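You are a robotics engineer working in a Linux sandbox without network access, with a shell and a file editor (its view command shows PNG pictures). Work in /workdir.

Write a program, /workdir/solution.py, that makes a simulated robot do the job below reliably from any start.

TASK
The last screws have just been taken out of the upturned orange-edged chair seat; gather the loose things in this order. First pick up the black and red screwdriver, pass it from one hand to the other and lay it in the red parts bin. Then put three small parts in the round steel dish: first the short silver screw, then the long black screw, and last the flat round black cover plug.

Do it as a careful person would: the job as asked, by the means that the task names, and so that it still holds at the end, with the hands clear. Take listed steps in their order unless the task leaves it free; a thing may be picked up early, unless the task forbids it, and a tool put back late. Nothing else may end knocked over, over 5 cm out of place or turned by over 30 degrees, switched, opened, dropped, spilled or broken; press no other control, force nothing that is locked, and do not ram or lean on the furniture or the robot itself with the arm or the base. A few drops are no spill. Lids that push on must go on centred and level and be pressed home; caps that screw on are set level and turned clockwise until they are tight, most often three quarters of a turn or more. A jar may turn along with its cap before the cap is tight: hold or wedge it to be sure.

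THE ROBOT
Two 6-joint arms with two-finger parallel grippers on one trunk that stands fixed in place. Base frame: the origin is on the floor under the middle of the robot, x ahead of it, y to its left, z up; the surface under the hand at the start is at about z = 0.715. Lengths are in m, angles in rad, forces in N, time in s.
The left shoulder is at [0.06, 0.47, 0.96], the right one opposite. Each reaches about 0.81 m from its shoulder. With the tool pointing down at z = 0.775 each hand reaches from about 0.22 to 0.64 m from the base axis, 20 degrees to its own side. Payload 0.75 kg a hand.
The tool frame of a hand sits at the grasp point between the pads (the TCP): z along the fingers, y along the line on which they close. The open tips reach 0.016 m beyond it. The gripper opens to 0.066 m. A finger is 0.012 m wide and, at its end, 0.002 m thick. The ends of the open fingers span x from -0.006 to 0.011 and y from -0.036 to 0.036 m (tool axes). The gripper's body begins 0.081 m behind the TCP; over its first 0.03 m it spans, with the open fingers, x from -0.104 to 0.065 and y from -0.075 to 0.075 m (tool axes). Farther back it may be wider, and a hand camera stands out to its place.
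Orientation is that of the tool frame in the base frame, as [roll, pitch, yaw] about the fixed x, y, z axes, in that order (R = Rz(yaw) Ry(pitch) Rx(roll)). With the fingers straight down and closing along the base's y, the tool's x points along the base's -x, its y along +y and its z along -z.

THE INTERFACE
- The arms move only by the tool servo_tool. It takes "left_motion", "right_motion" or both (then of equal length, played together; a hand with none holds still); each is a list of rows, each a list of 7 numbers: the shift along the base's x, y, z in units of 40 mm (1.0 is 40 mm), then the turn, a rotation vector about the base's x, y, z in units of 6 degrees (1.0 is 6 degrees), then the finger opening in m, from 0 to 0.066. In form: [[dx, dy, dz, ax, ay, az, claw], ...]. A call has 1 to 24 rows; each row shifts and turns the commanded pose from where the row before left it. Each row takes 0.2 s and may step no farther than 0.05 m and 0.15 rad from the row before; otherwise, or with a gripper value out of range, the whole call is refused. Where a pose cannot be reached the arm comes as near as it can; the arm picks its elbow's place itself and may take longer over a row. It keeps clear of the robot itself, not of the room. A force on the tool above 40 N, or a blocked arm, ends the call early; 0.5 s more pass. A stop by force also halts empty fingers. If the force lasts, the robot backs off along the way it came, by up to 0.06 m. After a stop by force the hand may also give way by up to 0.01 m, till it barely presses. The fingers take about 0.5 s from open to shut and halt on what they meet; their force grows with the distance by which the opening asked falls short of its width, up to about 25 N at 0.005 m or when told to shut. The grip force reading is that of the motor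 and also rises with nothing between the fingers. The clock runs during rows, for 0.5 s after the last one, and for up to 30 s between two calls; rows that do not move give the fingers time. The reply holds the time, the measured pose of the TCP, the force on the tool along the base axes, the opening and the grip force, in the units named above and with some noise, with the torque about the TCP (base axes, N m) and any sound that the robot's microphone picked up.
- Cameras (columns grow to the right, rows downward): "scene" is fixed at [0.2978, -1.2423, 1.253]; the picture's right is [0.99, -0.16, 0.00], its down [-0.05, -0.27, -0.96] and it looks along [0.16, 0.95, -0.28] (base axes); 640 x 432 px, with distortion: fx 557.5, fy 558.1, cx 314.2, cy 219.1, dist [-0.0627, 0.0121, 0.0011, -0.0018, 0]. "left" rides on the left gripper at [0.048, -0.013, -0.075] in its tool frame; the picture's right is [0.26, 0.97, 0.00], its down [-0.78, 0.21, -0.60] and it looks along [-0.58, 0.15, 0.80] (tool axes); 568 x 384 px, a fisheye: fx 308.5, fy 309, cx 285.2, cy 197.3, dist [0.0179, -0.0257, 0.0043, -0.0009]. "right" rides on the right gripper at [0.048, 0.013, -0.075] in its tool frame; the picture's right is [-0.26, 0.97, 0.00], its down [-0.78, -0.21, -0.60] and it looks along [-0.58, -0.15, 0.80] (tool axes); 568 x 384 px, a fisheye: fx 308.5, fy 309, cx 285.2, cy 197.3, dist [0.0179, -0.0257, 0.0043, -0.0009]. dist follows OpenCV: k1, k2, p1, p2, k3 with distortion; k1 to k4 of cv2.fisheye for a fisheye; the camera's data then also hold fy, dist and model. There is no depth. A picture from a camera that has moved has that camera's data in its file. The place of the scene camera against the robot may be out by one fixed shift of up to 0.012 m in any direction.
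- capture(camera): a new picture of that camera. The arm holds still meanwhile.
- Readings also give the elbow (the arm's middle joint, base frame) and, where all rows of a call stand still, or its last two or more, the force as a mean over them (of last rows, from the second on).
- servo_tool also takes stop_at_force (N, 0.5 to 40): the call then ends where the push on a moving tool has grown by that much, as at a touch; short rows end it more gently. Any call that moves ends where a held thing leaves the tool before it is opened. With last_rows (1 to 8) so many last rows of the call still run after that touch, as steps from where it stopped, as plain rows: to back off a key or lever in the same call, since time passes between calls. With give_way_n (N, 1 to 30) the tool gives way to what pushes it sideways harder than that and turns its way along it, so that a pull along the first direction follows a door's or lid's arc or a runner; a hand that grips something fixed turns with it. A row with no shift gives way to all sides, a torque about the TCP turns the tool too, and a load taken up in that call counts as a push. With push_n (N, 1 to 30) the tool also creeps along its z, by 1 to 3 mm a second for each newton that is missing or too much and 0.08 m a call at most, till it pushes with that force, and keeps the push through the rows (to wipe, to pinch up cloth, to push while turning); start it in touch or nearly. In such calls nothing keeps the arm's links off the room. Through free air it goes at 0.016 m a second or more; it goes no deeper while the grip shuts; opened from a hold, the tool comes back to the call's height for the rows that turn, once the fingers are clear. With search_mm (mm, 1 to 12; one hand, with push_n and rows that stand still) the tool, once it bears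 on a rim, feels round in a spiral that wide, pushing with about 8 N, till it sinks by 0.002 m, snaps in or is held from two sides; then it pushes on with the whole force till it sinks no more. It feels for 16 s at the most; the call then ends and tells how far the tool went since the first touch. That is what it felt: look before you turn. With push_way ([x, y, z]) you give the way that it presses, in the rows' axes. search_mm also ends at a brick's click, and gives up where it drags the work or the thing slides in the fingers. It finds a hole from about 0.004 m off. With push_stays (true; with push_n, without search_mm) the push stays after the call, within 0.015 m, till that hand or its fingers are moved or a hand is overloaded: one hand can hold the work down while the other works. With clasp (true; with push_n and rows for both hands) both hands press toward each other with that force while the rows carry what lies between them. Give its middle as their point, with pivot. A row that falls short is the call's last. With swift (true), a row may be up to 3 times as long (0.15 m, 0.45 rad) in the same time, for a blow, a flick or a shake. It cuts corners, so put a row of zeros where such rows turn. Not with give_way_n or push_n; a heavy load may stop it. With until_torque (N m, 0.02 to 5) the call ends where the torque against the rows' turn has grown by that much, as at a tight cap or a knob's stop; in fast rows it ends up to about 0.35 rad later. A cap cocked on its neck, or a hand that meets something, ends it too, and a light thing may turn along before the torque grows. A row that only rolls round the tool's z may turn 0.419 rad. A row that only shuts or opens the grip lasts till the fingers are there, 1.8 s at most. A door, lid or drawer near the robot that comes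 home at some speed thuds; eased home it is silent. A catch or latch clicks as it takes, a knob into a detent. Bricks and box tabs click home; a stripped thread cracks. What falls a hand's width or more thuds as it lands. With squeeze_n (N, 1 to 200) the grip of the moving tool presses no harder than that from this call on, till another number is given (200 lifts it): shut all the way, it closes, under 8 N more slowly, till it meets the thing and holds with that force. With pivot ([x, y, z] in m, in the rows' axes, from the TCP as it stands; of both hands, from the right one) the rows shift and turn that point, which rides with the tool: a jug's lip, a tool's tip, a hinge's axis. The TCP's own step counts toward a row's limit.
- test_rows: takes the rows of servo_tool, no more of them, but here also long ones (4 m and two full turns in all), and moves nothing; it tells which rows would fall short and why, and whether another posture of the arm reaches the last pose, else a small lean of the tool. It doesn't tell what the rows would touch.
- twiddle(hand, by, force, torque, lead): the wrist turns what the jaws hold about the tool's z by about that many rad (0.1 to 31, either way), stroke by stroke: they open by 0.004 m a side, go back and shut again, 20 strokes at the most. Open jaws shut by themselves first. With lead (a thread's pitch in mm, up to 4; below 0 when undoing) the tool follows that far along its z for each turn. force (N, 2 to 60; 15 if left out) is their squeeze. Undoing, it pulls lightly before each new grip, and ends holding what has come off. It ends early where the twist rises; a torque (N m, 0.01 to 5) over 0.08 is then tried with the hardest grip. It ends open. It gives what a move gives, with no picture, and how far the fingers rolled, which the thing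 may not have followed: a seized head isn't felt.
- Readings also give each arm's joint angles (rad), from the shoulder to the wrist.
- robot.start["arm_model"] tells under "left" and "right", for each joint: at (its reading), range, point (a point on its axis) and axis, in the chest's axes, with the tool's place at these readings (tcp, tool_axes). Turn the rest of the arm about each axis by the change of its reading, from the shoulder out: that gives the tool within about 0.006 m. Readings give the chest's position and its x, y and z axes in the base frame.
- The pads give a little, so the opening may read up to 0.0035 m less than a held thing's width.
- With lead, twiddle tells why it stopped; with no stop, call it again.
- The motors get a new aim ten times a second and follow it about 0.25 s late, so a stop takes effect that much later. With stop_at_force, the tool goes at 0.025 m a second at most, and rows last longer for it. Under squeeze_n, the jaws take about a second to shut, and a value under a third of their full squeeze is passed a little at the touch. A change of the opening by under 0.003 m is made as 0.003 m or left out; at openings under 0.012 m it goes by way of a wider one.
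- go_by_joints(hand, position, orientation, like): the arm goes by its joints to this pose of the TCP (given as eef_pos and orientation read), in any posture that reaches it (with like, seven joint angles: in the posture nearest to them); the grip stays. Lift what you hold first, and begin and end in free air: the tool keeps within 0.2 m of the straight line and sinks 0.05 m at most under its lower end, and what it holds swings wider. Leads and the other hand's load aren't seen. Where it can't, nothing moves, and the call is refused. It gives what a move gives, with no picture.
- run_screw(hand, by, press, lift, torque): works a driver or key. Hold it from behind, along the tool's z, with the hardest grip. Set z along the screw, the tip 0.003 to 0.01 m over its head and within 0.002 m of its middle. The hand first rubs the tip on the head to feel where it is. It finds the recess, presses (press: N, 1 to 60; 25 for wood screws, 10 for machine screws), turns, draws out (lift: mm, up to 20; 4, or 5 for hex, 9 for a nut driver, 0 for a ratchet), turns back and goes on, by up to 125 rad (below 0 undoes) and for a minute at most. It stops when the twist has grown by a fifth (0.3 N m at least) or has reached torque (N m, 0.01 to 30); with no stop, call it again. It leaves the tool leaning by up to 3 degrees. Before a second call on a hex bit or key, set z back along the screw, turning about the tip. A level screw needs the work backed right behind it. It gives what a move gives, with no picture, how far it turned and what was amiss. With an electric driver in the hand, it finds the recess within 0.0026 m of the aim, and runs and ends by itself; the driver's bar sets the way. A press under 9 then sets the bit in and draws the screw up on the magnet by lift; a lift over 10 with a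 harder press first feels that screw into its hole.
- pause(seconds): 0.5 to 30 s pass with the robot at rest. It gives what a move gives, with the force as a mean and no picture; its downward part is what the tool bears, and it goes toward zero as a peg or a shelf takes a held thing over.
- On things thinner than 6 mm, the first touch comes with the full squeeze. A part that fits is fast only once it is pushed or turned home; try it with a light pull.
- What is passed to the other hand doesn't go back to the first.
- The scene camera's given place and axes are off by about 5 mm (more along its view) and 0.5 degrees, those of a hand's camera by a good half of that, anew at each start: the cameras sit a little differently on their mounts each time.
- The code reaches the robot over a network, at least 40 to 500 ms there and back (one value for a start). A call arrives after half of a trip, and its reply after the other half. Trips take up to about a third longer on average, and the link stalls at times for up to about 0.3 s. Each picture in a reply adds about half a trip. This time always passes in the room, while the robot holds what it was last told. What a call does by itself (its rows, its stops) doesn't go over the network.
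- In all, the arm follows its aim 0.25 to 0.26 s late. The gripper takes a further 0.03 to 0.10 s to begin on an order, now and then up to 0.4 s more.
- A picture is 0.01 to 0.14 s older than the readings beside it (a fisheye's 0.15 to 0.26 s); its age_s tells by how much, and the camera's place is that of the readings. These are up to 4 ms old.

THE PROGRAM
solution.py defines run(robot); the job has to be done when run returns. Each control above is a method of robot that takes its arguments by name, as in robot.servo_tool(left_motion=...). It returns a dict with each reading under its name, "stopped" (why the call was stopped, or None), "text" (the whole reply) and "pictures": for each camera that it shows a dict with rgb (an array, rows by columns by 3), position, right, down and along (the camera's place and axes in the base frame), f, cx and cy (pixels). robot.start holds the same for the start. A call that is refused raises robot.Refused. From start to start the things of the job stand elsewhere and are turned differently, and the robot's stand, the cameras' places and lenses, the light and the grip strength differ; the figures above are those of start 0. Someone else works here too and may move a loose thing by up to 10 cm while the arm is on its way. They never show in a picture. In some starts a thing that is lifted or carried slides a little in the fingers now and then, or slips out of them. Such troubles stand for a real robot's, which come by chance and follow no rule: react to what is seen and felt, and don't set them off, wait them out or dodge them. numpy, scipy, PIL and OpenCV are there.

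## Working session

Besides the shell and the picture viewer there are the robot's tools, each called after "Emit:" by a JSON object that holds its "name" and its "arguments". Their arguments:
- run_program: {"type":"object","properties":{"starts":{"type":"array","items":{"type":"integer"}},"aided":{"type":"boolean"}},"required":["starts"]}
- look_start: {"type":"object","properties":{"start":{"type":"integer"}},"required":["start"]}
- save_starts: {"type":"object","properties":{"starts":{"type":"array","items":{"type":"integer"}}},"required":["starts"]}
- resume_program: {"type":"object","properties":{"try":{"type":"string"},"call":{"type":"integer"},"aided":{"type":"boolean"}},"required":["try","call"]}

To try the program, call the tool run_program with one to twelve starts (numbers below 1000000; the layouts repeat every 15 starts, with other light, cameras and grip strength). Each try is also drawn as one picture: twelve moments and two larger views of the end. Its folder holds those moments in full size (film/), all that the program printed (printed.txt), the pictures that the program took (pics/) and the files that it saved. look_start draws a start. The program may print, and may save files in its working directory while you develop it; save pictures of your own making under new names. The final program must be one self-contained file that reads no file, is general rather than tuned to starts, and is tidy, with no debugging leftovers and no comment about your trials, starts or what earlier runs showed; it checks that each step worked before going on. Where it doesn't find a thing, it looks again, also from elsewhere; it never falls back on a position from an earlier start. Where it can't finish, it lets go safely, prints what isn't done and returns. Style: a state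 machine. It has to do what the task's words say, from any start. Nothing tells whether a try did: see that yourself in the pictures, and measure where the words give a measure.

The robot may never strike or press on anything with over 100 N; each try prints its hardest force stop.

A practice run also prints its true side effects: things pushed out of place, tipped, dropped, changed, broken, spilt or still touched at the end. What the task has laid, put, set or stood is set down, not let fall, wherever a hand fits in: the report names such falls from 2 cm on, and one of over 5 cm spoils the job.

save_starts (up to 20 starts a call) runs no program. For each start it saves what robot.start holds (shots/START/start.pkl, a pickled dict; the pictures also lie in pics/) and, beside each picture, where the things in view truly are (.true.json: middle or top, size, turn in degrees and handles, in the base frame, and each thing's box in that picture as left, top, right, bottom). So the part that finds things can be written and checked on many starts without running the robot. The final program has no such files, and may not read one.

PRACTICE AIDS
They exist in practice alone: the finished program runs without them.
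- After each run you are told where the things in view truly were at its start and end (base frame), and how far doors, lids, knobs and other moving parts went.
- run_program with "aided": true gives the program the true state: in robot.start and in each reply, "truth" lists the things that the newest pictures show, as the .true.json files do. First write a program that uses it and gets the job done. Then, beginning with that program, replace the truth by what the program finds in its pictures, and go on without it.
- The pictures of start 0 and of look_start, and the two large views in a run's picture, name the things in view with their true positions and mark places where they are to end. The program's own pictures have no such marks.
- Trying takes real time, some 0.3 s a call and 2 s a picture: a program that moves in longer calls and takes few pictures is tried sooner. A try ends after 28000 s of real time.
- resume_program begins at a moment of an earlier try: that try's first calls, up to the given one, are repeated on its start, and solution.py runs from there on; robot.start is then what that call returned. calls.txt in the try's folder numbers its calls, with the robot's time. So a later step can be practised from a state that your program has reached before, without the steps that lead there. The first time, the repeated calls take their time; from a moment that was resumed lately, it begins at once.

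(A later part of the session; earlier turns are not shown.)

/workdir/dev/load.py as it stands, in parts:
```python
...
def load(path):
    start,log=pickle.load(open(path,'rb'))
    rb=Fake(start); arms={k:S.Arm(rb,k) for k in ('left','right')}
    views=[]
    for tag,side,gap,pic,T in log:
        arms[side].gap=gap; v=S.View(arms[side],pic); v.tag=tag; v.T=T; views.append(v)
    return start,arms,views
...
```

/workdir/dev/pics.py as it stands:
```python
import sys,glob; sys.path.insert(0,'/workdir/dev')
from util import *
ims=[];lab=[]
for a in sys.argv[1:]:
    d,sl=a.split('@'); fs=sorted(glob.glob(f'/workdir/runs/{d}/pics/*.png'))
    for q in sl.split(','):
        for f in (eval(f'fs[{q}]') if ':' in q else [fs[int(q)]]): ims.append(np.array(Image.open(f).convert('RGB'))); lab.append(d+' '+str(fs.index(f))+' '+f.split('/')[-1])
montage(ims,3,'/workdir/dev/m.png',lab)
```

```bash
cd /workdir/dev && cat > gaps.py <<'EOF'
import pickle,sys,itertools
for run in sys.argv[1:]:
    d=pickle.load(open(f'/workdir/runs/{run}/dump.pkl','rb')); o=[]
    for sd in ('left','right'):
      for k,g in itertools.groupby([c for c in d['calls'] if c[1]==sd],key=lambda c:c[2][c[1]+'_motion'][-1][6]==0):
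        if k:
            g=list(g); t0=g[0][3]['time']
            o.append((g[0][0],f"{sd[0]}{g[0][0]}: "+' '.join(f"{1000*v:.1f}@{next(x)[3]['time']-t0:.0f}" for v,x in itertools.groupby(g,key=lambda c:c[3][sd+'_finger_gap']))+f" end {g[-1][3]['time']-t0:.0f}s"))
    print(run,' | '.join(x for _,x in sorted(o)))
EOF
python gaps.py 015_start9 015_start1; ls ../runs/015_start9/pics | grep png | sed -n 27,52p | tr '\n' ' '; python pics.py 015_start9@33:35,36,42:44,45,48,51,54
```

```text
015_start9 l33: 24.1@0 end 7s | l48: 29.9@0 end 48s | r60: 23.4@0 end 52s | r93: 12.2@0 11.5@6 10.8@18 end 18s | r119: 13.0@0 end 18s | r147: 20.5@0 0.0@20 end 20s
015_start1 l33: 31.6@0 end 40s | r45: 22.0@0 end 56s | l79: 12.4@0 end 12s | r174: 10.5@0 end 19s | r200: 12.1@0 9.0@119 2.5@121 end 121s
100_right.png 101_scene.png 103_right.png 105_right.png 107_right.png 112_scene.png 115_scene.png 117_right.png 119_right.png 125_scene.png 129_right.png 131_right.png 133_right.png 136_right.png 140_scene.png 143_scene.png 145_right.png 147_right.png 152_scene.png 156_right.png 158_right.png 160_right.png 162_right.png 169_scene.png 172_scene.png 174_right.png 
```

View /workdir/dev/m.png

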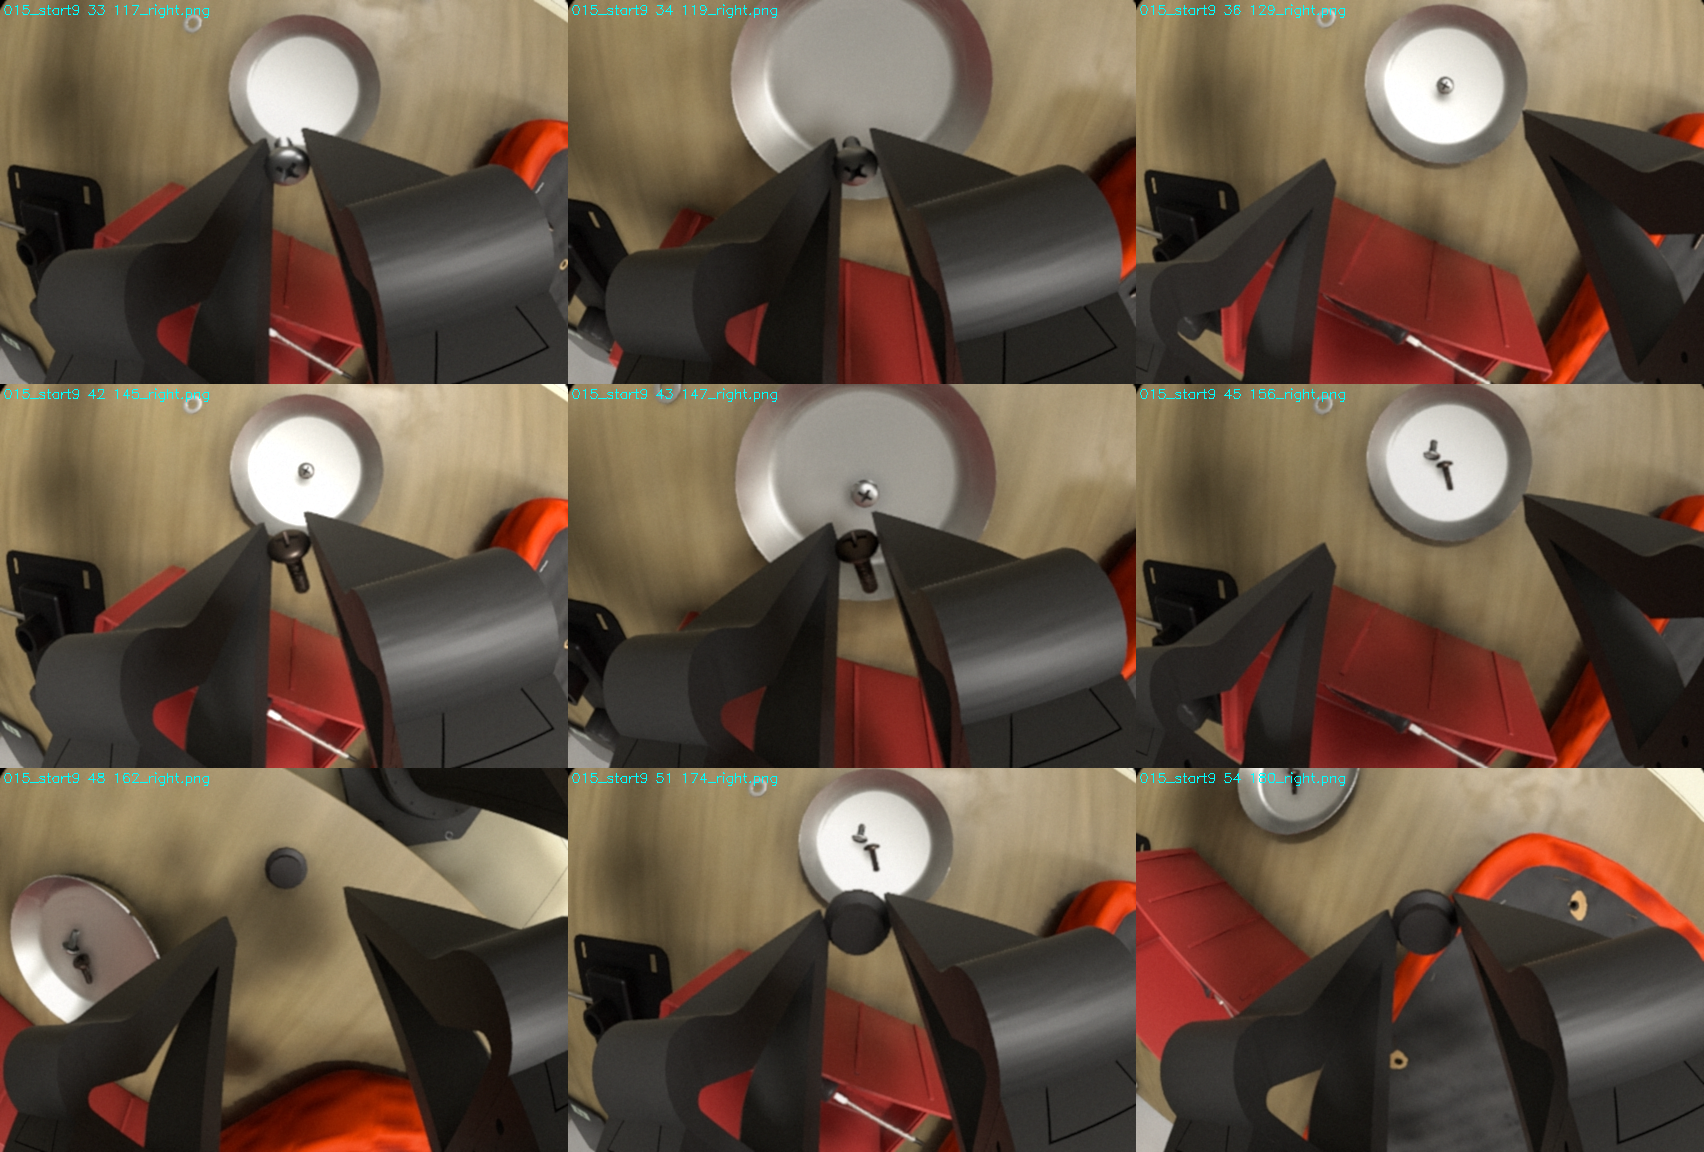

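```bash
cd /workdir/dev && ls && wc -l parts/* && cat mk.py && cat parts/00_head* parts/10_arm*
```

```text
ba0.py
built.py
cal_1.pkl
cal_12.pkl
cal_3.pkl
cal_5.pkl
cal_6.pkl
cal_9.pkl
calls.py
collect.py
dbg.py
e1.py
e2.py
e3.py
e4.py
ed.py
fing.py
forces.py
gaps.py
gb_co.pkl
gb_lo.pkl
gb_sh.pkl
kin.py
lg.sh
load.py
m.png
m_left0.png
m_left1.png
m_right0.png
m_right1.png
m_scene0.png
m_scene1.png
mk.py
o1.txt
o2.txt
parts
pics.py
t1.py
t10.py
t11.py
t12.py
t13.py
t14.py
t15.py
t16.py
t2.py
t3.py
t4.py
t5.py
t6.py
t7.py
t8.py
t9.py
true_005_start14.pkl
true_005_start9.pkl
truth.py
util.py
x1.py
x2.py
x3.py
z.png
  110 parts/00_head.py
  172 parts/10_arm.py
  139 parts/20_view.py
   37 parts/25_seat.py
  143 parts/30_calib.py
  330 parts/40_things.py
  283 parts/50_plan.py
  370 parts/60_job.py
 1584 total
import glob,sys,re
src=''.join(open(f).read() for f in sorted(glob.glob('/workdir/dev/parts/*.py')))
if sys.argv[1]=='final':
    src=''.join(l for l in src.splitlines(True) if '#DBG' not in l)
else:
    src+=open('/workdir/dev/dbg.py').read()+'SNAPS=%s\n'%(sys.argv[1]=='snap')
    for f in sys.argv[2:]: src+=open(f).read()
compile(src,'s','exec'); open('/workdir/solution.py','w').write(src)
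"""Clears the upturned chair seat.

The screwdriver goes from the left hand to the right one and into the red bin; then the short
screw, the long screw and the cover plug go into the steel dish. Everything is found with the
hand cameras, which are calibrated on the way against the fingers and against each other.
Lengths are in m, angles in rad, places in the base frame.
"""
import itertools
from collections import Counter, namedtuple
from contextlib import suppress

import cv2
import numpy as np
from scipy.ndimage import map_coordinates
from scipy.optimize import differential_evolution, least_squares, minimize
from scipy.sparse import csr_matrix
from scipy.spatial.distance import cdist
from scipy.spatial.transform import Rotation

TABLE_Z = 0.715
SEAT_Z = TABLE_Z + 0.080
OPEN = 0.066
FINGERTIP = np.array([0.003, 0.0, 0.0157])
UP = np.array([0.0, 0.0, 1.0])
NO_LOAD = np.zeros((0, 4))
LOG=lambda *a: print(*a)  #DBG


class Trouble(Exception):
    """A step did not work out."""


# ---------------------------------------------------------------- geometry

def rot_x(angle):
    c, s = np.cos(angle), np.sin(angle)
    return np.array([[1, 0, 0], [0, c, -s], [0, s, c]])


def rot_y(angle):
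    c, s = np.cos(angle), np.sin(angle)
    return np.array([[c, 0, s], [0, 1, 0], [-s, 0, c]])


def rot_z(angle):
    c, s = np.cos(angle), np.sin(angle)
    return np.array([[c, -s, 0], [s, c, 0], [0, 0, 1]])


def turn(vector):
    return cv2.Rodrigues(np.asarray(vector, float))[0]


def length(vectors):
    return np.linalg.norm(vectors, axis=-1)


def unit(vectors):
    return vectors / length(vectors)[..., None]


def bearing(vector):
    return np.arctan2(vector[1], vector[0])


def wrap(angle):
    return (angle + np.pi) % (2 * np.pi) - np.pi


def at_height(xy, z):
    xy = np.asarray(xy, float)[..., :2]
    return np.concatenate([xy, np.full(xy.shape[:-1] + (1,), z)], axis=-1)


def downward(heading, lean):
    """Tool axes with the fingers closing level and leaning from straight down toward heading."""
    return rot_z(heading) @ rot_y(np.pi - lean)


class Pose(namedtuple("Pose", "p R")):
    """A frame: its origin and its axes as columns."""

    @classmethod
    def holding(cls, local, place, axes):
        """The frame with these axes that has its point `local` at `place`."""
        return cls(place - axes @ local, axes)

    def out(self, local):
        return self.p + local @ self.R.T

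    def into(self, points):
        return (points - self.p) @ self.R

    def then(self, inner):
        return Pose(self.out(inner.p), self.R @ inner.R)

    def inverse(self):
        return Pose(-self.p @ self.R, self.R.T)

    def shifted(self, shift):
        return Pose(self.p + shift, self.R)

    def nudged(self, step):
        return Pose(self.p + step[:3], turn(step[3:]) @ self.R)

    def step_to(self, other):
        return np.r_[other.p - self.p, Rotation.from_matrix(other.R @ self.R.T).as_rotvec()]

    def toward(self, other, share):
        return self.nudged(share * self.step_to(other))


# ---------------------------------------------------------------- arms

def stated_pose(picture):
    axes = np.array([picture["right"], picture["down"], picture["along"]]).T
    return Pose(np.array(picture["position"]), Rotation.from_matrix(axes).as_matrix())


class Arm:
    """One arm: its kinematics, what is known of their errors, and moves that allow for friction."""

    # Joint zeros (6), place of the shoulder (3), scale of the links (1), turn of the camera (3).
    ERROR_SPREAD = np.r_[0.008, 0.008, 0.01, 0.04, 0.04, 0.05, [0.0025] * 3, 0.006, [0.004] * 3]
    # How straight the elbow and the wrist may get, and how far plans keep from each joint's two ends.
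    STRAIGHTEST = 0.45, 0.05
    SPARE = np.array([(0.08, 0.08, 0.25, 0.08, 0.15, 0.08), (0.08, 0.02, 0.08, 0.08, 0.08, 0.08)])

    def __init__(self, robot, side):
        self.robot, self.side = robot, side
        model = robot.start["arm_model"][side]
        _, shoulder, _, elbow, _, wrist, _ = np.array(model["point"])
        self.mirror = np.sign(model["axis"][0][2])
        self.shoulder = shoulder + robot.start["chest position"]
        self.upper, self.fore = length(elbow - shoulder), length(wrist - elbow)
        self.hand = length(model["tcp"] - wrist)
        self.crook = np.arccos((elbow - shoulder)[2] / self.upper) - model["at"][1]
        self.lowest, self.highest = (np.delete(model["range"], 2, axis=0) + [0.02, -0.02]).T
        self.lowest[2], self.lowest[4] = self.STRAIGHTEST
        self.error = np.zeros(len(self.ERROR_SPREAD))
        self.read(robot.start)
        self.stated_mount = self.reading.inverse().then(stated_pose(robot.start["pictures"][side]))
        self.mount = self.stated_mount
        self.command, self.opening, self.load = self.reading, OPEN, NO_LOAD
        self.lag, self.bias = np.zeros(6), np.zeros(6)

    def read(self, reply):
        axes = Rotation.from_euler("xyz", reply[self.side + "_orientation"]).as_matrix()
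        self.reading = Pose(np.array(reply[self.side + "_eef_pos"]), axes)
        self.joints = self.inverse(self.reading)
        self.gap = reply[self.side + "_finger_gap"]

    def elbow_and_wrist(self, q, scale=1.0):
        waist = rot_z(self.mirror * q[0])
        elbow = self.shoulder + scale * self.upper * waist @ rot_y(q[1] + self.crook)[:, 2]
        return elbow, elbow + scale * self.fore * waist @ rot_y(q[1] + q[2])[:, 2]

    def forward(self, q, scale=1.0):
        axes = (rot_z(self.mirror * q[0]) @ rot_y(q[1] + q[2]) @ rot_z(self.mirror * q[3])
                @ rot_y(q[4]) @ rot_z(self.mirror * q[5]))
        return Pose(self.elbow_and_wrist(q, scale)[1] + self.hand * axes[:, 2], axes)

    def inverse(self, pose, scale=1.0):
        wrist = (pose.p - self.hand * pose.R[:, 2] - self.shoulder) / scale
        cosine = (wrist @ wrist - self.upper ** 2 - self.fore ** 2) / (2 * self.upper * self.fore)
        bend = np.arccos(np.clip(cosine, -1, 1))
        pitch = (np.arctan2(length(wrist[:2]), wrist[2])
                 - np.arctan2(self.fore * np.sin(bend), self.upper + self.fore * np.cos(bend)))
        rest = (rot_z(bearing(wrist)) @ rot_y(pitch + bend)).T @ pose.R
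        return np.array([self.mirror * bearing(wrist), pitch - self.crook, bend + self.crook,
                         self.mirror * bearing(rest[:, 2]), np.arccos(np.clip(rest[2, 2], -1, 1)),
                         self.mirror * np.arctan2(rest[2, 1], -rest[2, 0])])

    def true_pose(self, joints, error=None):
        """Where the tool really is at these joint readings."""
        error = self.error if error is None else error
        return self.forward(joints + error[:6], 1 + error[9]).shifted(error[6:9])

    def joints_for(self, pose):
        return self.inverse(pose.shifted(-self.error[6:9]), 1 + self.error[9]) - self.error[:6]

    def room(self, pose):
        """How far the nearest joint is from its end at this pose; below zero it is out of reach."""
        q = self.joints_for(pose)
        beyond = length(pose.p - self.hand * pose.R[:, 2] - self.shoulder) - self.upper - self.fore
        return ([q - self.lowest, self.highest - q] - self.SPARE).min() - 10 * max(beyond, 0.0)

    @property
    def pose(self):
        return self.true_pose(self.joints)

    def load_at(self, pose):
        """Balls (x, y, z, radius) that cover what the hand holds."""
        return np.column_stack([pose.out(self.load[:, :3]), self.load[:, 3]])

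    def bearing_to(self, place):
        return bearing(place[:2] - self.shoulder[:2])

    def lag_after(self, lag, step, q):
        """How far friction leaves each joint from its command after a step toward q."""
        reach = length((self.elbow_and_wrist(q)[1] + self.forward(q).p)[:2] / 2 - self.shoulder[:2])
        ahead = np.array([-0.0015, 0.0, -0.004, 0.0, -0.002, 0.0])
        back = np.array([0.0015, max(0.085 * reach - 0.014, 0.0), 0.004, 0.0, 0.002, 0.0])
        return np.where(np.abs(step) < 0.0008, lag, np.where(step > 0, ahead, back))

    def follow(self, path, opening=None):
        """Runs through these joint readings, slowly where the elbow is so straight that friction reads as a push."""
        if opening is not None:
            self.opening = opening
        commands, before = [], self.joints
        for goal in path:
            count = int(abs(goal[2] - before[2]) / max(0.2 * (min(goal[2], before[2]) - 0.5), 0.018)) + 1
            for q in np.linspace(before, goal, count + 1)[1:]:
                self.lag, before = self.lag_after(self.lag, q - before, q), q
                aim = self.inverse(self.forward(q - self.lag).nudged(-self.bias))
                commands.append(self.forward(np.clip(aim, self.lowest, self.highest)))
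        self.send([(pose, self.opening) for pose in commands + commands[-1:] * 3])

    def send(self, steps):
        """Plays commanded poses and openings; raises Trouble if the robot ends a call early."""
        for first in range(0, len(steps), 24):
            rows = []
            for pose, opening in steps[first:first + 24]:
                step = self.command.step_to(pose)
                step /= max(1, length(step[:3]) / 0.049, length(step[3:]) / 0.148)
                rows.append([*(step[:3] / 0.04), *(np.degrees(step[3:]) / 6), float(opening)])
                self.command = self.command.nudged(step)
            reply = self.robot.servo_tool(**{self.side + "_motion": rows})
            self.read(reply)
            if reply["stopped"] or length(self.reading.p - self.command.p) > 0.06:
                self.command, self.lag, self.bias = self.reading, np.zeros(6), np.zeros(6)
                raise Trouble(f"the {self.side} arm stopped short ({reply['stopped']})")

    def learn_bias(self):
        """Notes how the arm, at rest in free air, stands off its command."""
        self.bias = self.command.step_to(self.forward(self.joints - self.lag))

    def swing_path(self, start, end, pace=1.0):
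        a, b = self.forward(start), self.forward(end)
        count = max(length(b.p - a.p) / 0.025, np.abs(end - start).max() / 0.09,
                    Rotation.from_matrix(b.R @ a.R.T).magnitude() / 0.1)
        return list(np.linspace(start, end, int(np.ceil(count / pace)) + 1)[1:])

    def line(self, pose, opening=None, step=0.012, free=True):
        """Moves straight to a pose; free is False where the move may end in a touch."""
        start = self.pose
        way = start.step_to(pose)
        count = int(max(length(way[:3]) / step, length(way[3:]) / 0.08)) + 1
        self.follow([self.joints_for(start.nudged(way * (k + 1) / count)) for k in range(count)], opening)
        if free:
            self.learn_bias()

    def settle(self, pose, within=0.0015, opening=None, step=0.012):
        """Moves straight to a pose and corrects until the readings agree with it."""
        for _ in range(4):
            self.line(pose, opening, step)
            if length(self.pose.p - pose.p) < within:
                return

    def approach(self, pose, opening=None):
        """Closes in on a pose along the fingers, in ever shorter moves that each correct the last."""
        for distance, step in ((0.03, 0.012), (0.01, 0.006), (0.0, 0.004)):
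            self.line(pose.shifted(-distance * pose.R[:, 2]), opening, step)
            LOG('approach',distance,((self.pose.p-pose.shifted(-distance * pose.R[:, 2]).p)*1000).round(1))  #DBG
        for _ in range(2):
            if length(self.pose.p - pose.p) > 0.002:
                self.line(pose)
                LOG('approach +',((self.pose.p-pose.p)*1000).round(1))  #DBG

    def withdraw(self):
        """Raises the arm and then bends it, in turn, so that the friction of the two joints does not add up."""
        shoulder, elbow = np.eye(6)[1:3]
        raised = self.joints - 0.22 * shoulder
        bent = raised + 0.03 * shoulder + max(0.85 - raised[2], 0.0) * elbow
        self.follow(self.swing_path(self.joints, raised, 0.5) + self.swing_path(raised, bent, 0.5))

    def set_fingers(self, opening, step=0.02):
        """Opens or shuts the fingers, by at most `step` a row, with the arm at rest."""
        count = int(abs(opening - self.gap) / step) + 1
        openings = list(np.linspace(min(max(self.gap, 0.0), OPEN), opening, count + 1)[1:])
        self.opening = opening
        self.send([(self.command, value) for value in openings + [opening] * 3])
```

```bash
cd /workdir/dev && cat parts/20_view* parts/40_things*
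```

```text
# ---------------------------------------------------------------- pictures

def finger_points(points, side, gap):
    """Points of a finger (x, depth from the plane of its tip, z) in the tool frame."""
    return (np.asarray(points) + [0, gap / 2, 0]) * [1, side, 1]


class Sheet(namedtuple("Sheet", "rgb seen corner pitch z")):
    """A picture redrawn on a level plane, with columns along x and rows along y."""

    def place(self, pixels):
        return at_height(self.corner + np.asarray(pixels) * self.pitch, self.z)

    def pixel(self, places):
        return (np.asarray(places)[..., :2] - self.corner) / self.pitch

    def inside(self, outline):
        mask = np.zeros(self.seen.shape, np.uint8)
        return cv2.fillPoly(mask, [np.round(self.pixel(outline)).astype(np.int32)], 1) > 0


class View:
    """A picture of a hand camera, with the joint readings at which it was taken."""

    FINGER_SECTIONS = [(0.0157, -0.002, 0.008, 0.0, 0.0025), (-0.007, -0.0103, 0.0126, 0.002, 0.012),
                       (-0.03, -0.0186, 0.0172, 0.0045, 0.022), (-0.042, -0.023, 0.02, 0.0057, 0.03),
                       (-0.05, -0.026, 0.03, 0.006, 0.04), (-0.058, -0.029, 0.034, 0.006, 0.04),
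                       (-0.068, -0.028, 0.031, 0.006, 0.045), (-0.09, -0.02, 0.02, 0.006, 0.045)]

    load=()  #DBG
    def __init__(self, arm, picture):
        self.arm, self.gap, self.load, self.rgb = arm, arm.gap, arm.load, picture["rgb"]
        self.focal = np.array([picture["f"], picture["fy"]])
        self.middle = np.array([picture["cx"], picture["cy"]])
        self.bulge = np.r_[np.asarray(picture["dist"])[3::-1], 1.0]
        self.joints = arm.inverse(stated_pose(picture).then(arm.stated_mount.inverse()))
        self.nudge = np.zeros(6)
        self.patterns = {}
        self.refresh()

    def camera_at(self, error, nudge):
        mount = self.arm.mount.nudged(np.r_[0, 0, 0, error[10:]])
        return self.arm.true_pose(self.joints, error).nudged(nudge).then(mount)

    def refresh(self):
        self.camera = self.camera_at(self.arm.error, self.nudge)

    def lens(self, local):
        off_axis = length(local[..., :2]) + 1e-12
        angle = np.minimum(np.arctan2(off_axis, local[..., 2]), 1.6)
        radius = angle * np.polyval(self.bulge, angle ** 2)
        return self.middle + self.focal * local[..., :2] * (radius / off_axis)[..., None]

    def project(self, points):
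        return self.lens(self.camera.into(points))

    def rays(self, pixels):
        flat = (pixels - self.middle) / self.focal
        radius = angle = length(flat)[..., None] + 1e-12
        for _ in range(8):
            angle = radius / np.polyval(self.bulge, angle ** 2)
        return np.concatenate([flat / radius * np.sin(angle), np.cos(angle)], axis=-1) @ self.camera.R.T

    def slide_to(self, points, z):
        """Slides points along their lines of sight to the height z."""
        sight = points - self.camera.p
        return self.camera.p + sight * ((z - self.camera.p[2]) / sight[..., 2:])

    def target(self, z):
        """The middle of what this view shows well of a level plane."""
        return at_height(self.camera.p + 0.8 * (self.camera.p[2] - z) * self.camera.R[:, 2], z)

    def paint_hull(self, mask, local, value):
        hull = cv2.convexHull(np.round(self.lens(local)).astype(np.int32))
        cv2.fillConvexPoly(mask, hull, value)

    def clear(self):
        """Mask of the pixels that the hand's own fingers and their load leave free."""
        mask = np.ones(self.rgb.shape[:2], np.uint8)
        rings = np.array([[(x, y, z) for x in (x0, x1) for y in np.linspace(y0, y1, 4)]
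                          for z, x0, x1, y0, y1 in self.FINGER_SECTIONS])
        for side, k in itertools.product((-1, 1), range(len(rings) - 1)):
            piece = finger_points(rings[k:k + 2].reshape(-1, 3), side, self.gap)
            self.paint_hull(mask, self.arm.mount.into(piece), 0)
        corners = 0.8 * np.array(list(itertools.product((-1, 1), repeat=3)))
        for k in range(len(self.load)):
            piece = np.vstack([ball[:3] + ball[3] * corners for ball in self.load[k:k + 2]])
            self.paint_hull(mask, self.arm.mount.into(piece), 0)
        return cv2.erode(mask, np.ones((7, 7)), borderValue=0)

    def sheet(self, middle, half, pitch, z, coarsest=0.003):
        """The square round `middle` as it would look from above if it all lay at the height z."""
        corner = np.asarray(middle[:2]) - half
        steps = np.arange(int(2 * half / pitch) + 1, dtype=np.float32) * pitch
        local = self.camera.into(at_height(corner + np.dstack(np.meshgrid(steps, steps)), z))
        pixels = self.lens(local).astype(np.float32)
        grain = (local ** 2).sum(-1) / max(self.camera.p[2] - z, 1e-3) / self.focal[0]
        seen = (cv2.remap(self.clear(), pixels, None, cv2.INTER_NEAREST) > 0) & (grain < coarsest)
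        smooth = cv2.GaussianBlur(self.rgb, (0, 0), max(0.4 * pitch / grain.min(), 0.3))
        rgb = cv2.remap(smooth, pixels, None, cv2.INTER_CUBIC, borderMode=cv2.BORDER_REPLICATE)
        return Sheet(rgb, seen, corner, pitch, z)


def sample(image, pixels):
    return map_coordinates(image, [pixels[..., 1], pixels[..., 0]], order=1, mode="nearest")


def disc(radius):
    size = 2 * int(round(radius)) + 1
    return cv2.getStructuringElement(cv2.MORPH_ELLIPSE, (size, size))


def morph(mask, operation, radius):
    return cv2.morphologyEx(mask.astype(np.uint8), operation, disc(radius)) > 0


def tints(rgb, blur=1.0):
    """Log brightness, log of red over green and log of green over blue."""
    logs = np.log(cv2.GaussianBlur(rgb.astype(np.float32), (0, 0), blur) + 6)
    return logs.mean(-1), logs[..., 0] - logs[..., 1], logs[..., 1] - logs[..., 2]


Colours = namedtuple("Colours", "orange red wood dark")


def colours(rgb):
    light, red, yellow = tints(rgb)
    return Colours(orange=(red > 0.6) & (yellow > 0.4), red=(red > 0.38) & (yellow < 0.36),
                   wood=(red > 0.02) & (red < 0.4) & (yellow > 0.17) & (yellow < 0.8),
                   dark=(red < 0.17) & (yellow < 0.17) & (light < np.log(140)))


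def largest_patch(mask):
    count, labels, stats, _ = cv2.connectedComponentsWithStats(mask.astype(np.uint8))
    if count < 2:
        return mask
    return labels == 1 + stats[1:, cv2.CC_STAT_AREA].argmax()


# ---------------------------------------------------------------- the dish and the bin

def polish(score, start, steps):
    """The parameters near `start` with the highest score."""
    simplex = start + np.vstack([np.zeros(len(steps)), np.diag(steps)])
    return minimize(lambda values: -score(values), start, method="Nelder-Mead",
                    options={"initial_simplex": simplex, "xatol": 3e-4, "fatol": 1.0, "maxfev": 250}).x


class Dish(namedtuple("Dish", "place score")):
    name = "steel dish"
    RIM, FLOOR, TOP, FLOOR_Z = 0.061, 0.045, TABLE_Z + 0.023, TABLE_Z + 0.002

    @classmethod
    def sightings(cls, view, seat):
        """A circle of the rim's size across which grey steel gives way to yellow wood."""
        sheet = view.sheet(view.target(TABLE_Z), 0.36, 0.0015, cls.TOP, coarsest=0.004)
        _, red, yellow = tints(sheet.rgb, 1.3)
        seen = morph(sheet.seen & seat.surface(view, sheet, 0.0) & (red < 0.6), cv2.MORPH_ERODE, 2)
        slopes = np.dstack(np.gradient(yellow))
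        slopes *= (seen / np.hypot(length(slopes), 0.015))[..., None]
        offsets = np.dstack(np.mgrid[-45:46, -45:46]) * sheet.pitch
        ring = np.exp(-((length(offsets) - cls.RIM) / sheet.pitch) ** 2)
        scores = sum(cv2.filter2D(slopes[..., k], -1, ring * offsets[..., k] / cls.RIM / ring.sum()) for k in (0, 1))
        _, best, _, spot = cv2.minMaxLoc(scores)
        return [cls(at_height(sheet.place(spot), cls.FLOOR_Z), best)] if best > 0.45 else []

    def distance(self, points):
        """Distance to the sloping wall."""
        offset = np.c_[length((points - self.place)[:, :2]) - self.FLOOR, points[:, 2] - self.FLOOR_Z]
        wall = np.array([self.RIM - self.FLOOR, self.TOP - self.FLOOR_Z])
        return length(offset - np.clip(offset @ wall / (wall @ wall), 0, 1)[:, None] * wall)


class Bin(namedtuple("Bin", "frame score")):
    name = "parts bin"
    HEIGHT, FLOOR_Z = 0.125, TABLE_Z + 0.003
    # Opposite corners of the two sides, the back, the low front and the ledge inside the back.
    WALLS = np.array([[(-0.075, -0.1175, 0), (-0.070, 0.1175, 0.125)], [(0.070, -0.1175, 0), (0.075, 0.1175, 0.125)],
                      [(-0.075, 0.113, 0), (0.075, 0.1175, 0.125)], [(-0.075, -0.1175, 0), (0.075, -0.110, 0.068)],
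                      [(-0.075, 0.102, 0.105), (0.075, 0.1175, 0.125)]])
    # The inner top edges of the front, the back and the sides: bearing and distance from the middle, and height.
    EDGES = [(-np.pi / 2, 0.110, 0.068), (np.pi / 2, 0.102, 0.125), (0.0, 0.07, 0.125), (np.pi, 0.07, 0.125)]
    FLOOR = np.array([(-0.075, -0.1175, 0), (0.075, 0.1175, 0.003)])
    OUTLINES = np.array([list(itertools.product(*np.linspace(*box, 5).T)) for box in [*WALLS[:4], FLOOR]])

    @property
    def place(self):
        return self.frame.p

    @classmethod
    def find(cls, views, seat):
        """Fits the bin's outline to the red in all these views at once."""
        maps, spots = [], []
        for view in views:
            kinds, clear = colours(view.rgb), view.clear() > 0
            rows, columns = np.nonzero(morph(kinds.red & clear, cv2.MORPH_OPEN, 6)[::4, ::4])
            places = view.slide_to(view.camera.p + view.rays(4.0 * np.c_[columns, rows]), TABLE_Z + 0.06)
            places = places[(seat.beyond(places) > 0) & (length(places - view.camera.p) < 0.7)]
            if len(places) > 60:
                spots.append(places)
                maps.append((view, ((2.0 * kinds.red - 1) * (clear & ~kinds.orange))[::2, ::2].copy()))
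        if not maps:
            return None

        def placed(values, share=0.0):
            return cls(Pose(at_height(values, TABLE_Z), rot_z(values[2])), share)

        def score(values):
            return sum(evidence[placed(values).cover(view, cls.OUTLINES)].sum() for view, evidence in maps)

        middle = np.median(np.vstack(spots), axis=0)[:2]
        best = max((polish(score, np.r_[middle, yaw], (0.03, 0.03, 0.3)) for yaw in np.arange(4) * np.pi / 4),
                   key=score)
        best = max((polish(score, best + [0, 0, yaw], (0.01, 0.01, 0.1)) for yaw in np.arange(4) * np.pi / 2),
                   key=score)
        share = score(best) / sum((evidence > 0).sum() for _, evidence in maps)
        return placed(best, share) if share > 0.55 else None

    def cover(self, view, solids):
        """Mask, at half the picture's size, of these convex solids in the bin's frame."""
        mask = np.zeros(view.rgb[::2, ::2, 0].shape, np.uint8)
        for pixels in view.project(self.frame.out(solids)):
            cv2.fillConvexPoly(mask, cv2.convexHull((pixels * 8).astype(np.int32)), 1, shift=4)
        return mask > 0

    def holds_handle(self, view):
        """Whether a black thing of some size shows against the red inside."""
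        inside = self.cover(view, self.OUTLINES) & self.cover(view, at_height(self.OUTLINES[-1:], self.HEIGHT))
        black = morph(inside & (colours(view.rgb).dark & (view.clear() > 0))[::2, ::2], cv2.MORPH_OPEN, 1)
        LOG('handle area',1e6*black.sum() * (2 * length(self.place - view.camera.p) / view.focal[0]) ** 2)  #DBG
        return black.sum() * (2 * length(self.place - view.camera.p) / view.focal[0]) ** 2 > 400e-6

    def distance(self, points):
        offset = np.abs(self.frame.into(points)[:, None] - self.WALLS.mean(1)) - np.ptp(self.WALLS, axis=1) / 2
        return length(np.maximum(offset, 0)).min(1)

    @staticmethod
    def has_moved(before, after):
        """Whether red and wood have changed places between two pictures of the fixed camera."""
        before, after = colours(before), colours(after)
        LOG('bin change',morph(before.red & after.wood | before.wood & after.red, cv2.MORPH_OPEN, 1).sum())  #DBG
        return morph(before.red & after.wood | before.wood & after.red, cv2.MORPH_OPEN, 1).sum() > 400


# ---------------------------------------------------------------- the screwdriver

class Driver(namedtuple("Driver", "butt axis score")):
    name = "screwdriver"
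    LENGTH, BELLY, NECK, BALANCE, BUTT_HEIGHT, DIP = 0.234, 0.045, 0.122, 0.08, 0.017, 0.06
    STATIONS = np.array([0.016, 0.036, 0.056, 0.076, 0.096, 0.118, 0.136, 0.15, 0.165, 0.18, 0.195, 0.213, 0.231])
    RADII = np.array([0.0165, 0.0155, 0.0155, 0.014, 0.012, 0.012, 0.005, *[0.003] * 6])

    def at(self, station):
        return self.butt + np.multiply.outer(station, self.axis)

    @property
    def place(self):
        return self.at(self.LENGTH / 2)

    def carried(self, pose):
        return self._replace(butt=pose.out(self.butt), axis=pose.R @ self.axis)

    def spheres(self):
        return np.c_[self.at(self.STATIONS), self.RADII]

    def distance(self, points):
        return (cdist(points, self.at(self.STATIONS)) - self.RADII).min(1)

    @classmethod
    def lying(cls, x, y, heading, ground):
        """At rest, with the middle of its red inlays at x, y."""
        axis = (rot_z(heading) @ rot_y(cls.DIP))[:, 0]
        return cls(at_height([x, y] - 0.067 * axis[:2], ground + cls.BUTT_HEIGHT), axis, 0.0)

    @staticmethod
    def evidence(view):
        light, red, yellow = tints(view.rgb, 0.8)
        return np.clip((red - 1.5 * np.maximum(yellow, 0) - 0.1) / 0.3, 0, 1), light - 2 * yellow, view.clear()

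    def likeness(self, view, evidence):
        """How well the red inlays and the bright shaft show where this pose puts them, each up to 1."""
        redness, shine, clear = evidence
        across = unit(np.cross(self.axis, view.camera.p - self.butt))
        facing = np.cross(across, self.axis)

        def probe(image, stations, sideways, lift):
            pixels = view.project(self.at(stations)[:, None] + np.outer(sideways, across) + np.outer(lift, facing))
            return sample(image, pixels), sample(clear, pixels)

        def red_in(stations, sideways, lift=0.0):
            values, seen = probe(redness, stations, sideways, lift)
            return (values * seen).sum() / (seen.sum() + 0.1 * seen.size)

        sine, cosine = np.sin(np.linspace(-1.1, 1.1, 13)), np.cos(np.linspace(-1.1, 1.1, 13))
        inlays = (2.0 * red_in(np.linspace(0.034, 0.100, 24), 0.014 * sine, 0.014 * cosine)
                  - red_in(np.r_[0.018:0.031:5j, 0.104:0.118:5j], 0.012 * sine, 0.012 * cosine)
                  - 2.0 * red_in(np.linspace(0.02, 0.12, 20), [-0.023, -0.018, 0.018, 0.023])
                  + 0.2 * red_in(np.linspace(0.1255, 0.1285, 3), 0.008 * sine, 0.008 * cosine))
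        values, seen = probe(shine, np.linspace(0.131, 0.219, 30), [-0.008, -0.001, 0.001, 0.008], 0.0)
        ridge = np.tanh((values[:, 1:3].mean(1) - values[:, [0, 3]].max(1)) / 0.5)
        seen = seen.all(1)
        return np.array([inlays, np.maximum(ridge, -0.1) @ seen / (seen.sum() + 5)])

    def seen_again(self, view, normal):
        """The pose near this one that the view shows, or None; along `normal` it is the least in doubt."""
        across = unit(np.cross(self.axis, view.camera.p - self.butt))
        evidence, sideways = self.evidence(view), unit(across - 0.8 * (across @ normal) * normal)

        def moved(along, aside, angle):
            axis = unit(self.axis + angle * sideways)
            return Driver(self.at(0.1 + along) + aside * sideways - 0.1 * axis, axis, 0.0)

        def score(values):
            return moved(*values).likeness(view, evidence).sum() - length(values * np.array([1, 1, 0.1]))

        guesses = sorted(itertools.product(np.linspace(-0.024, 0.024, 5), np.linspace(-0.032, 0.032, 17),
                                           np.linspace(-0.4, 0.4, 17)), key=score)
        best = max((polish(score, np.array(guess), (0.004, 0.002, 0.02)) for guess in guesses[-3:]), key=score)
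        LOG('seen_again',best*1000,moved(*best).likeness(view, evidence))  #DBG
        return moved(*best) if (moved(*best).likeness(view, evidence) > [0.1, 0.35]).all() else None

    def between_fingers(self, pose):
        """This pose in the frame of a hand whose fingers have drawn it to their middle."""
        held = self.carried(pose.inverse())
        return Driver(held.butt * [1, 0, 1], unit(held.axis * [1, 0, 1]), 0.0)

    @classmethod
    def sightings(cls, view, seat):
        found, evidence = [], cls.evidence(view)
        for ground in (SEAT_Z, TABLE_Z):
            sheet = view.sheet(view.target(ground), 0.33, 0.0015, ground + 0.025)
            _, red, yellow = tints(sheet.rgb, 0.6)
            inlays = (red - 1.5 * np.maximum(yellow, 0) > 0.25) & sheet.seen & seat.surface(view, sheet, 0.005)
            _, _, stats, middles = cv2.connectedComponentsWithStats(morph(inlays, cv2.MORPH_CLOSE, 5).astype(np.uint8))
            areas = stats[:, cv2.CC_STAT_AREA] * sheet.pitch ** 2

            def score(values):
                return cls.lying(*values, ground).likeness(view, evidence).sum()

            for x, y, _ in sheet.place(middles[(areas > 250e-6) & (areas < 4000e-6)]):
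                guesses = sorted(([x, y, heading] for heading in np.radians(np.arange(0, 360, 1.5))), key=score)
                best = max((polish(score, np.array(guess), (0.004, 0.004, 0.02)) for guess in guesses[-2:]), key=score)
                driver = cls.lying(*best, ground)
                likeness = driver.likeness(view, evidence)
                if likeness.min() > 0.35 and likeness.mean() > 0.6 and seat.ground(driver.at(cls.BALANCE)) == ground:
                    found.append(driver._replace(score=likeness.mean()))
        return found


# ---------------------------------------------------------------- the small parts

class Sighting(namedtuple("Sighting", "places axes scores ground")):
    """A small part as seen: its place, its axis and a score for each way that it might rest."""

    @property
    def score(self):
        return self.scores.max()

    @property
    def place(self):
        return self.places[self.scores.argmax()]

    @property
    def axis(self):
        return self.axes[self.scores.argmax()]

    def joined(self, other):
        """Two views agree on the place only for the right way of resting."""
        discord = (length(self.places - other.places) / 0.008) ** 2
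        return self._replace(places=(self.places + other.places) / 2, scores=(self.scores + other.scores) / 2 - discord)


class Part(namedtuple("Part", "name finish head thick shank long")):
    """A round head (radius, thickness) with a shank (radius) that ends `long` from the head's top.

    Its place is the middle of the head, and its axis points from there along the shank.
    """

    # Least and most by which a finish differs from the ground in brightness, redness and yellowness.
    TINTS = {("silver", SEAT_Z): [(0.3, -0.07, -0.07), (1.5, 0.07, 0.1)],
             ("bronzed", SEAT_Z): [(-1.2, 0.05, 0.03), (-0.05, 0.22, 0.17)],
             ("silver", TABLE_Z): [(-0.35, -0.15, -0.35), (0.8, 0.03, -0.08)],
             ("bronzed", TABLE_Z): [(-1.8, -0.03, -0.3), (-0.4, 0.15, 0.0)],
             ("black", TABLE_Z): [(-1.4, -0.15, -0.4), (-0.15, 0.0, -0.1)]}
    HALF, REACH = 42, 20

    def postures(self):
        """The ways it can rest: the height of its place, and its axis."""
        yield self.thick / 2, UP
        yield self.long - self.thick / 2, -UP
        if self.long > 2 * self.head:
            dip = np.arctan2(self.head - self.shank, self.long - self.thick)
            for heading in np.radians(np.arange(0, 360, 10)):
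                yield self.head * np.cos(dip), (rot_z(heading) @ rot_y(dip))[:, 0]

    def silhouette(self, view, sheet, place, axis):
        across = unit(np.cross(axis, [0.6, 0.0, 0.8] if abs(axis[2]) > 0.9 else UP))
        angles = np.linspace(0, 2 * np.pi, 20, endpoint=False)
        ring = np.outer(np.cos(angles), across) + np.outer(np.sin(angles), np.cross(axis, across))
        mask = np.zeros((2 * self.HALF + 1,) * 2, np.uint8)
        for radius, end in ((self.head, self.thick / 2), (self.shank, self.long - self.thick / 2)):
            points = np.vstack([place + radius * ring + along * axis for along in (-self.thick / 4, end)])
            pixels = sheet.pixel(view.slide_to(points, sheet.z)) - sheet.pixel(view.slide_to(place, sheet.z))
            cv2.fillConvexPoly(mask, cv2.convexHull(((pixels + self.HALF) * 16).astype(np.int32)), 1, shift=4)
        return cv2.GaussianBlur(mask.astype(np.float32), (0, 0), 0.7)

    def evidence(self, difference, ground):
        """How much each pixel looks like this part rather than like the ground, from 0 to 1."""
        light, red, yellow = difference
        if ground == SEAT_Z and self.finish == "silver":
            likeness = (light - 0.1) / 0.25
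        elif ground == SEAT_Z:
            likeness = np.maximum((red + yellow - 0.04) / 0.1, (-light - 0.25) / 0.35)
        elif self.finish == "bronzed":
            likeness = (-light - 0.25) / 0.3
        elif self.finish == "silver":
            likeness = np.maximum((-yellow - 0.05) / 0.1, (-light - 0.18) / 0.2)
        else:
            likeness = (-yellow - 0.05) / 0.1
        return np.clip(likeness, 0, 1).astype(np.float32)

    def sightings(self, view, seat):
        found = []
        for ground in (z for z in (SEAT_Z, TABLE_Z) if (self.finish, z) in self.TINTS):
            sheet = view.sheet(view.target(ground), 0.26, 0.0007, ground + 0.006, coarsest=0.002)
            small = cv2.medianBlur(cv2.resize(sheet.rgb, None, fx=0.25, fy=0.25, interpolation=cv2.INTER_AREA), 21)
            difference = np.subtract(tints(sheet.rgb, 0.7), tints(cv2.resize(small, sheet.seen.shape)))
            blobs = morph(morph(self.evidence(difference, ground) > 0.5, cv2.MORPH_CLOSE, 2),
                          cv2.MORPH_OPEN, 0.6 * self.shank / sheet.pitch)
            usable = morph(sheet.seen, cv2.MORPH_ERODE, 14) & seat.surface(view, sheet, 0.004)
            _, _, stats, middles = cv2.connectedComponentsWithStats(blobs.astype(np.uint8))
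            sizes = stats[:, cv2.CC_STAT_AREA] * sheet.pitch ** 2 / (np.pi * self.head ** 2)
            found += [self.examine(view, sheet, middle, ground) for middle in middles[(sizes > 0.35) & (sizes < 4)]
                      if usable[int(middle[1]), int(middle[0])]]
        return [sighting for sighting in found if sighting and sighting.score > 0.66]

    def examine(self, view, sheet, middle, ground):
        """Tests one blob for the right surroundings, tint and shape."""
        half = self.HALF + self.REACH
        window = cv2.getRectSubPix(sheet.rgb, (2 * half + 1,) * 2, tuple(middle))
        radius = length(np.dstack(np.mgrid[-half:half + 1, -half:half + 1])) * sheet.pitch
        around, kinds = np.abs(radius - 0.022) < 0.005, colours(window)
        bare = around & (kinds.dark if ground == SEAT_Z else kinds.wood)
        if bare.sum() < 0.45 * around.sum():
            return None
        tint = np.array(tints(window, 0.7))
        difference = tint - np.median(tint[:, bare], axis=1)[:, None, None]
        evidence = self.evidence(difference, ground) * ((radius < 0.024) & (tint[1] < 0.4))
        mean = (difference * evidence).sum((1, 2)) / (evidence.sum() + 1)
        least, most = self.TINTS[self.finish, ground]
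        is_ring = evidence[radius < 0.003].mean() < evidence[np.abs(radius - 0.0068) < 0.001].mean() - 0.3
        if is_ring or (mean < least).any() or (mean > most).any():
            return None
        evidence, fits = cv2.morphologyEx(evidence, cv2.MORPH_CLOSE, disc(3)), []
        for height, axis in self.postures():
            mask = self.silhouette(view, sheet, view.slide_to(sheet.place(middle), ground + height), axis)
            _, shared, _, spot = cv2.minMaxLoc(cv2.matchTemplate(evidence, mask, cv2.TM_CCORR))
            fits.append((view.slide_to(sheet.place(middle + spot - self.REACH), ground + height), axis,
                         2 * shared / ((mask ** 2).sum() + (evidence ** 2).sum())))
        DBG.append((Sighting(*map(np.array, zip(*fits)), ground), window[20:-20,20:-20], evidence[20:-20,20:-20], mean))  #DBG
        return Sighting(*map(np.array, zip(*fits)), ground)


DBG=[]  #DBG
SHORT_SCREW = Part("short silver screw", "silver", head=0.0065, thick=0.004, shank=0.0028, long=0.016)
LONG_SCREW = Part("long black screw", "bronzed", head=0.007, thick=0.004, shank=0.003, long=0.024)
PLUG = Part("cover plug", "black", head=0.011, thick=0.0025, shank=0.008, long=0.009)
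```

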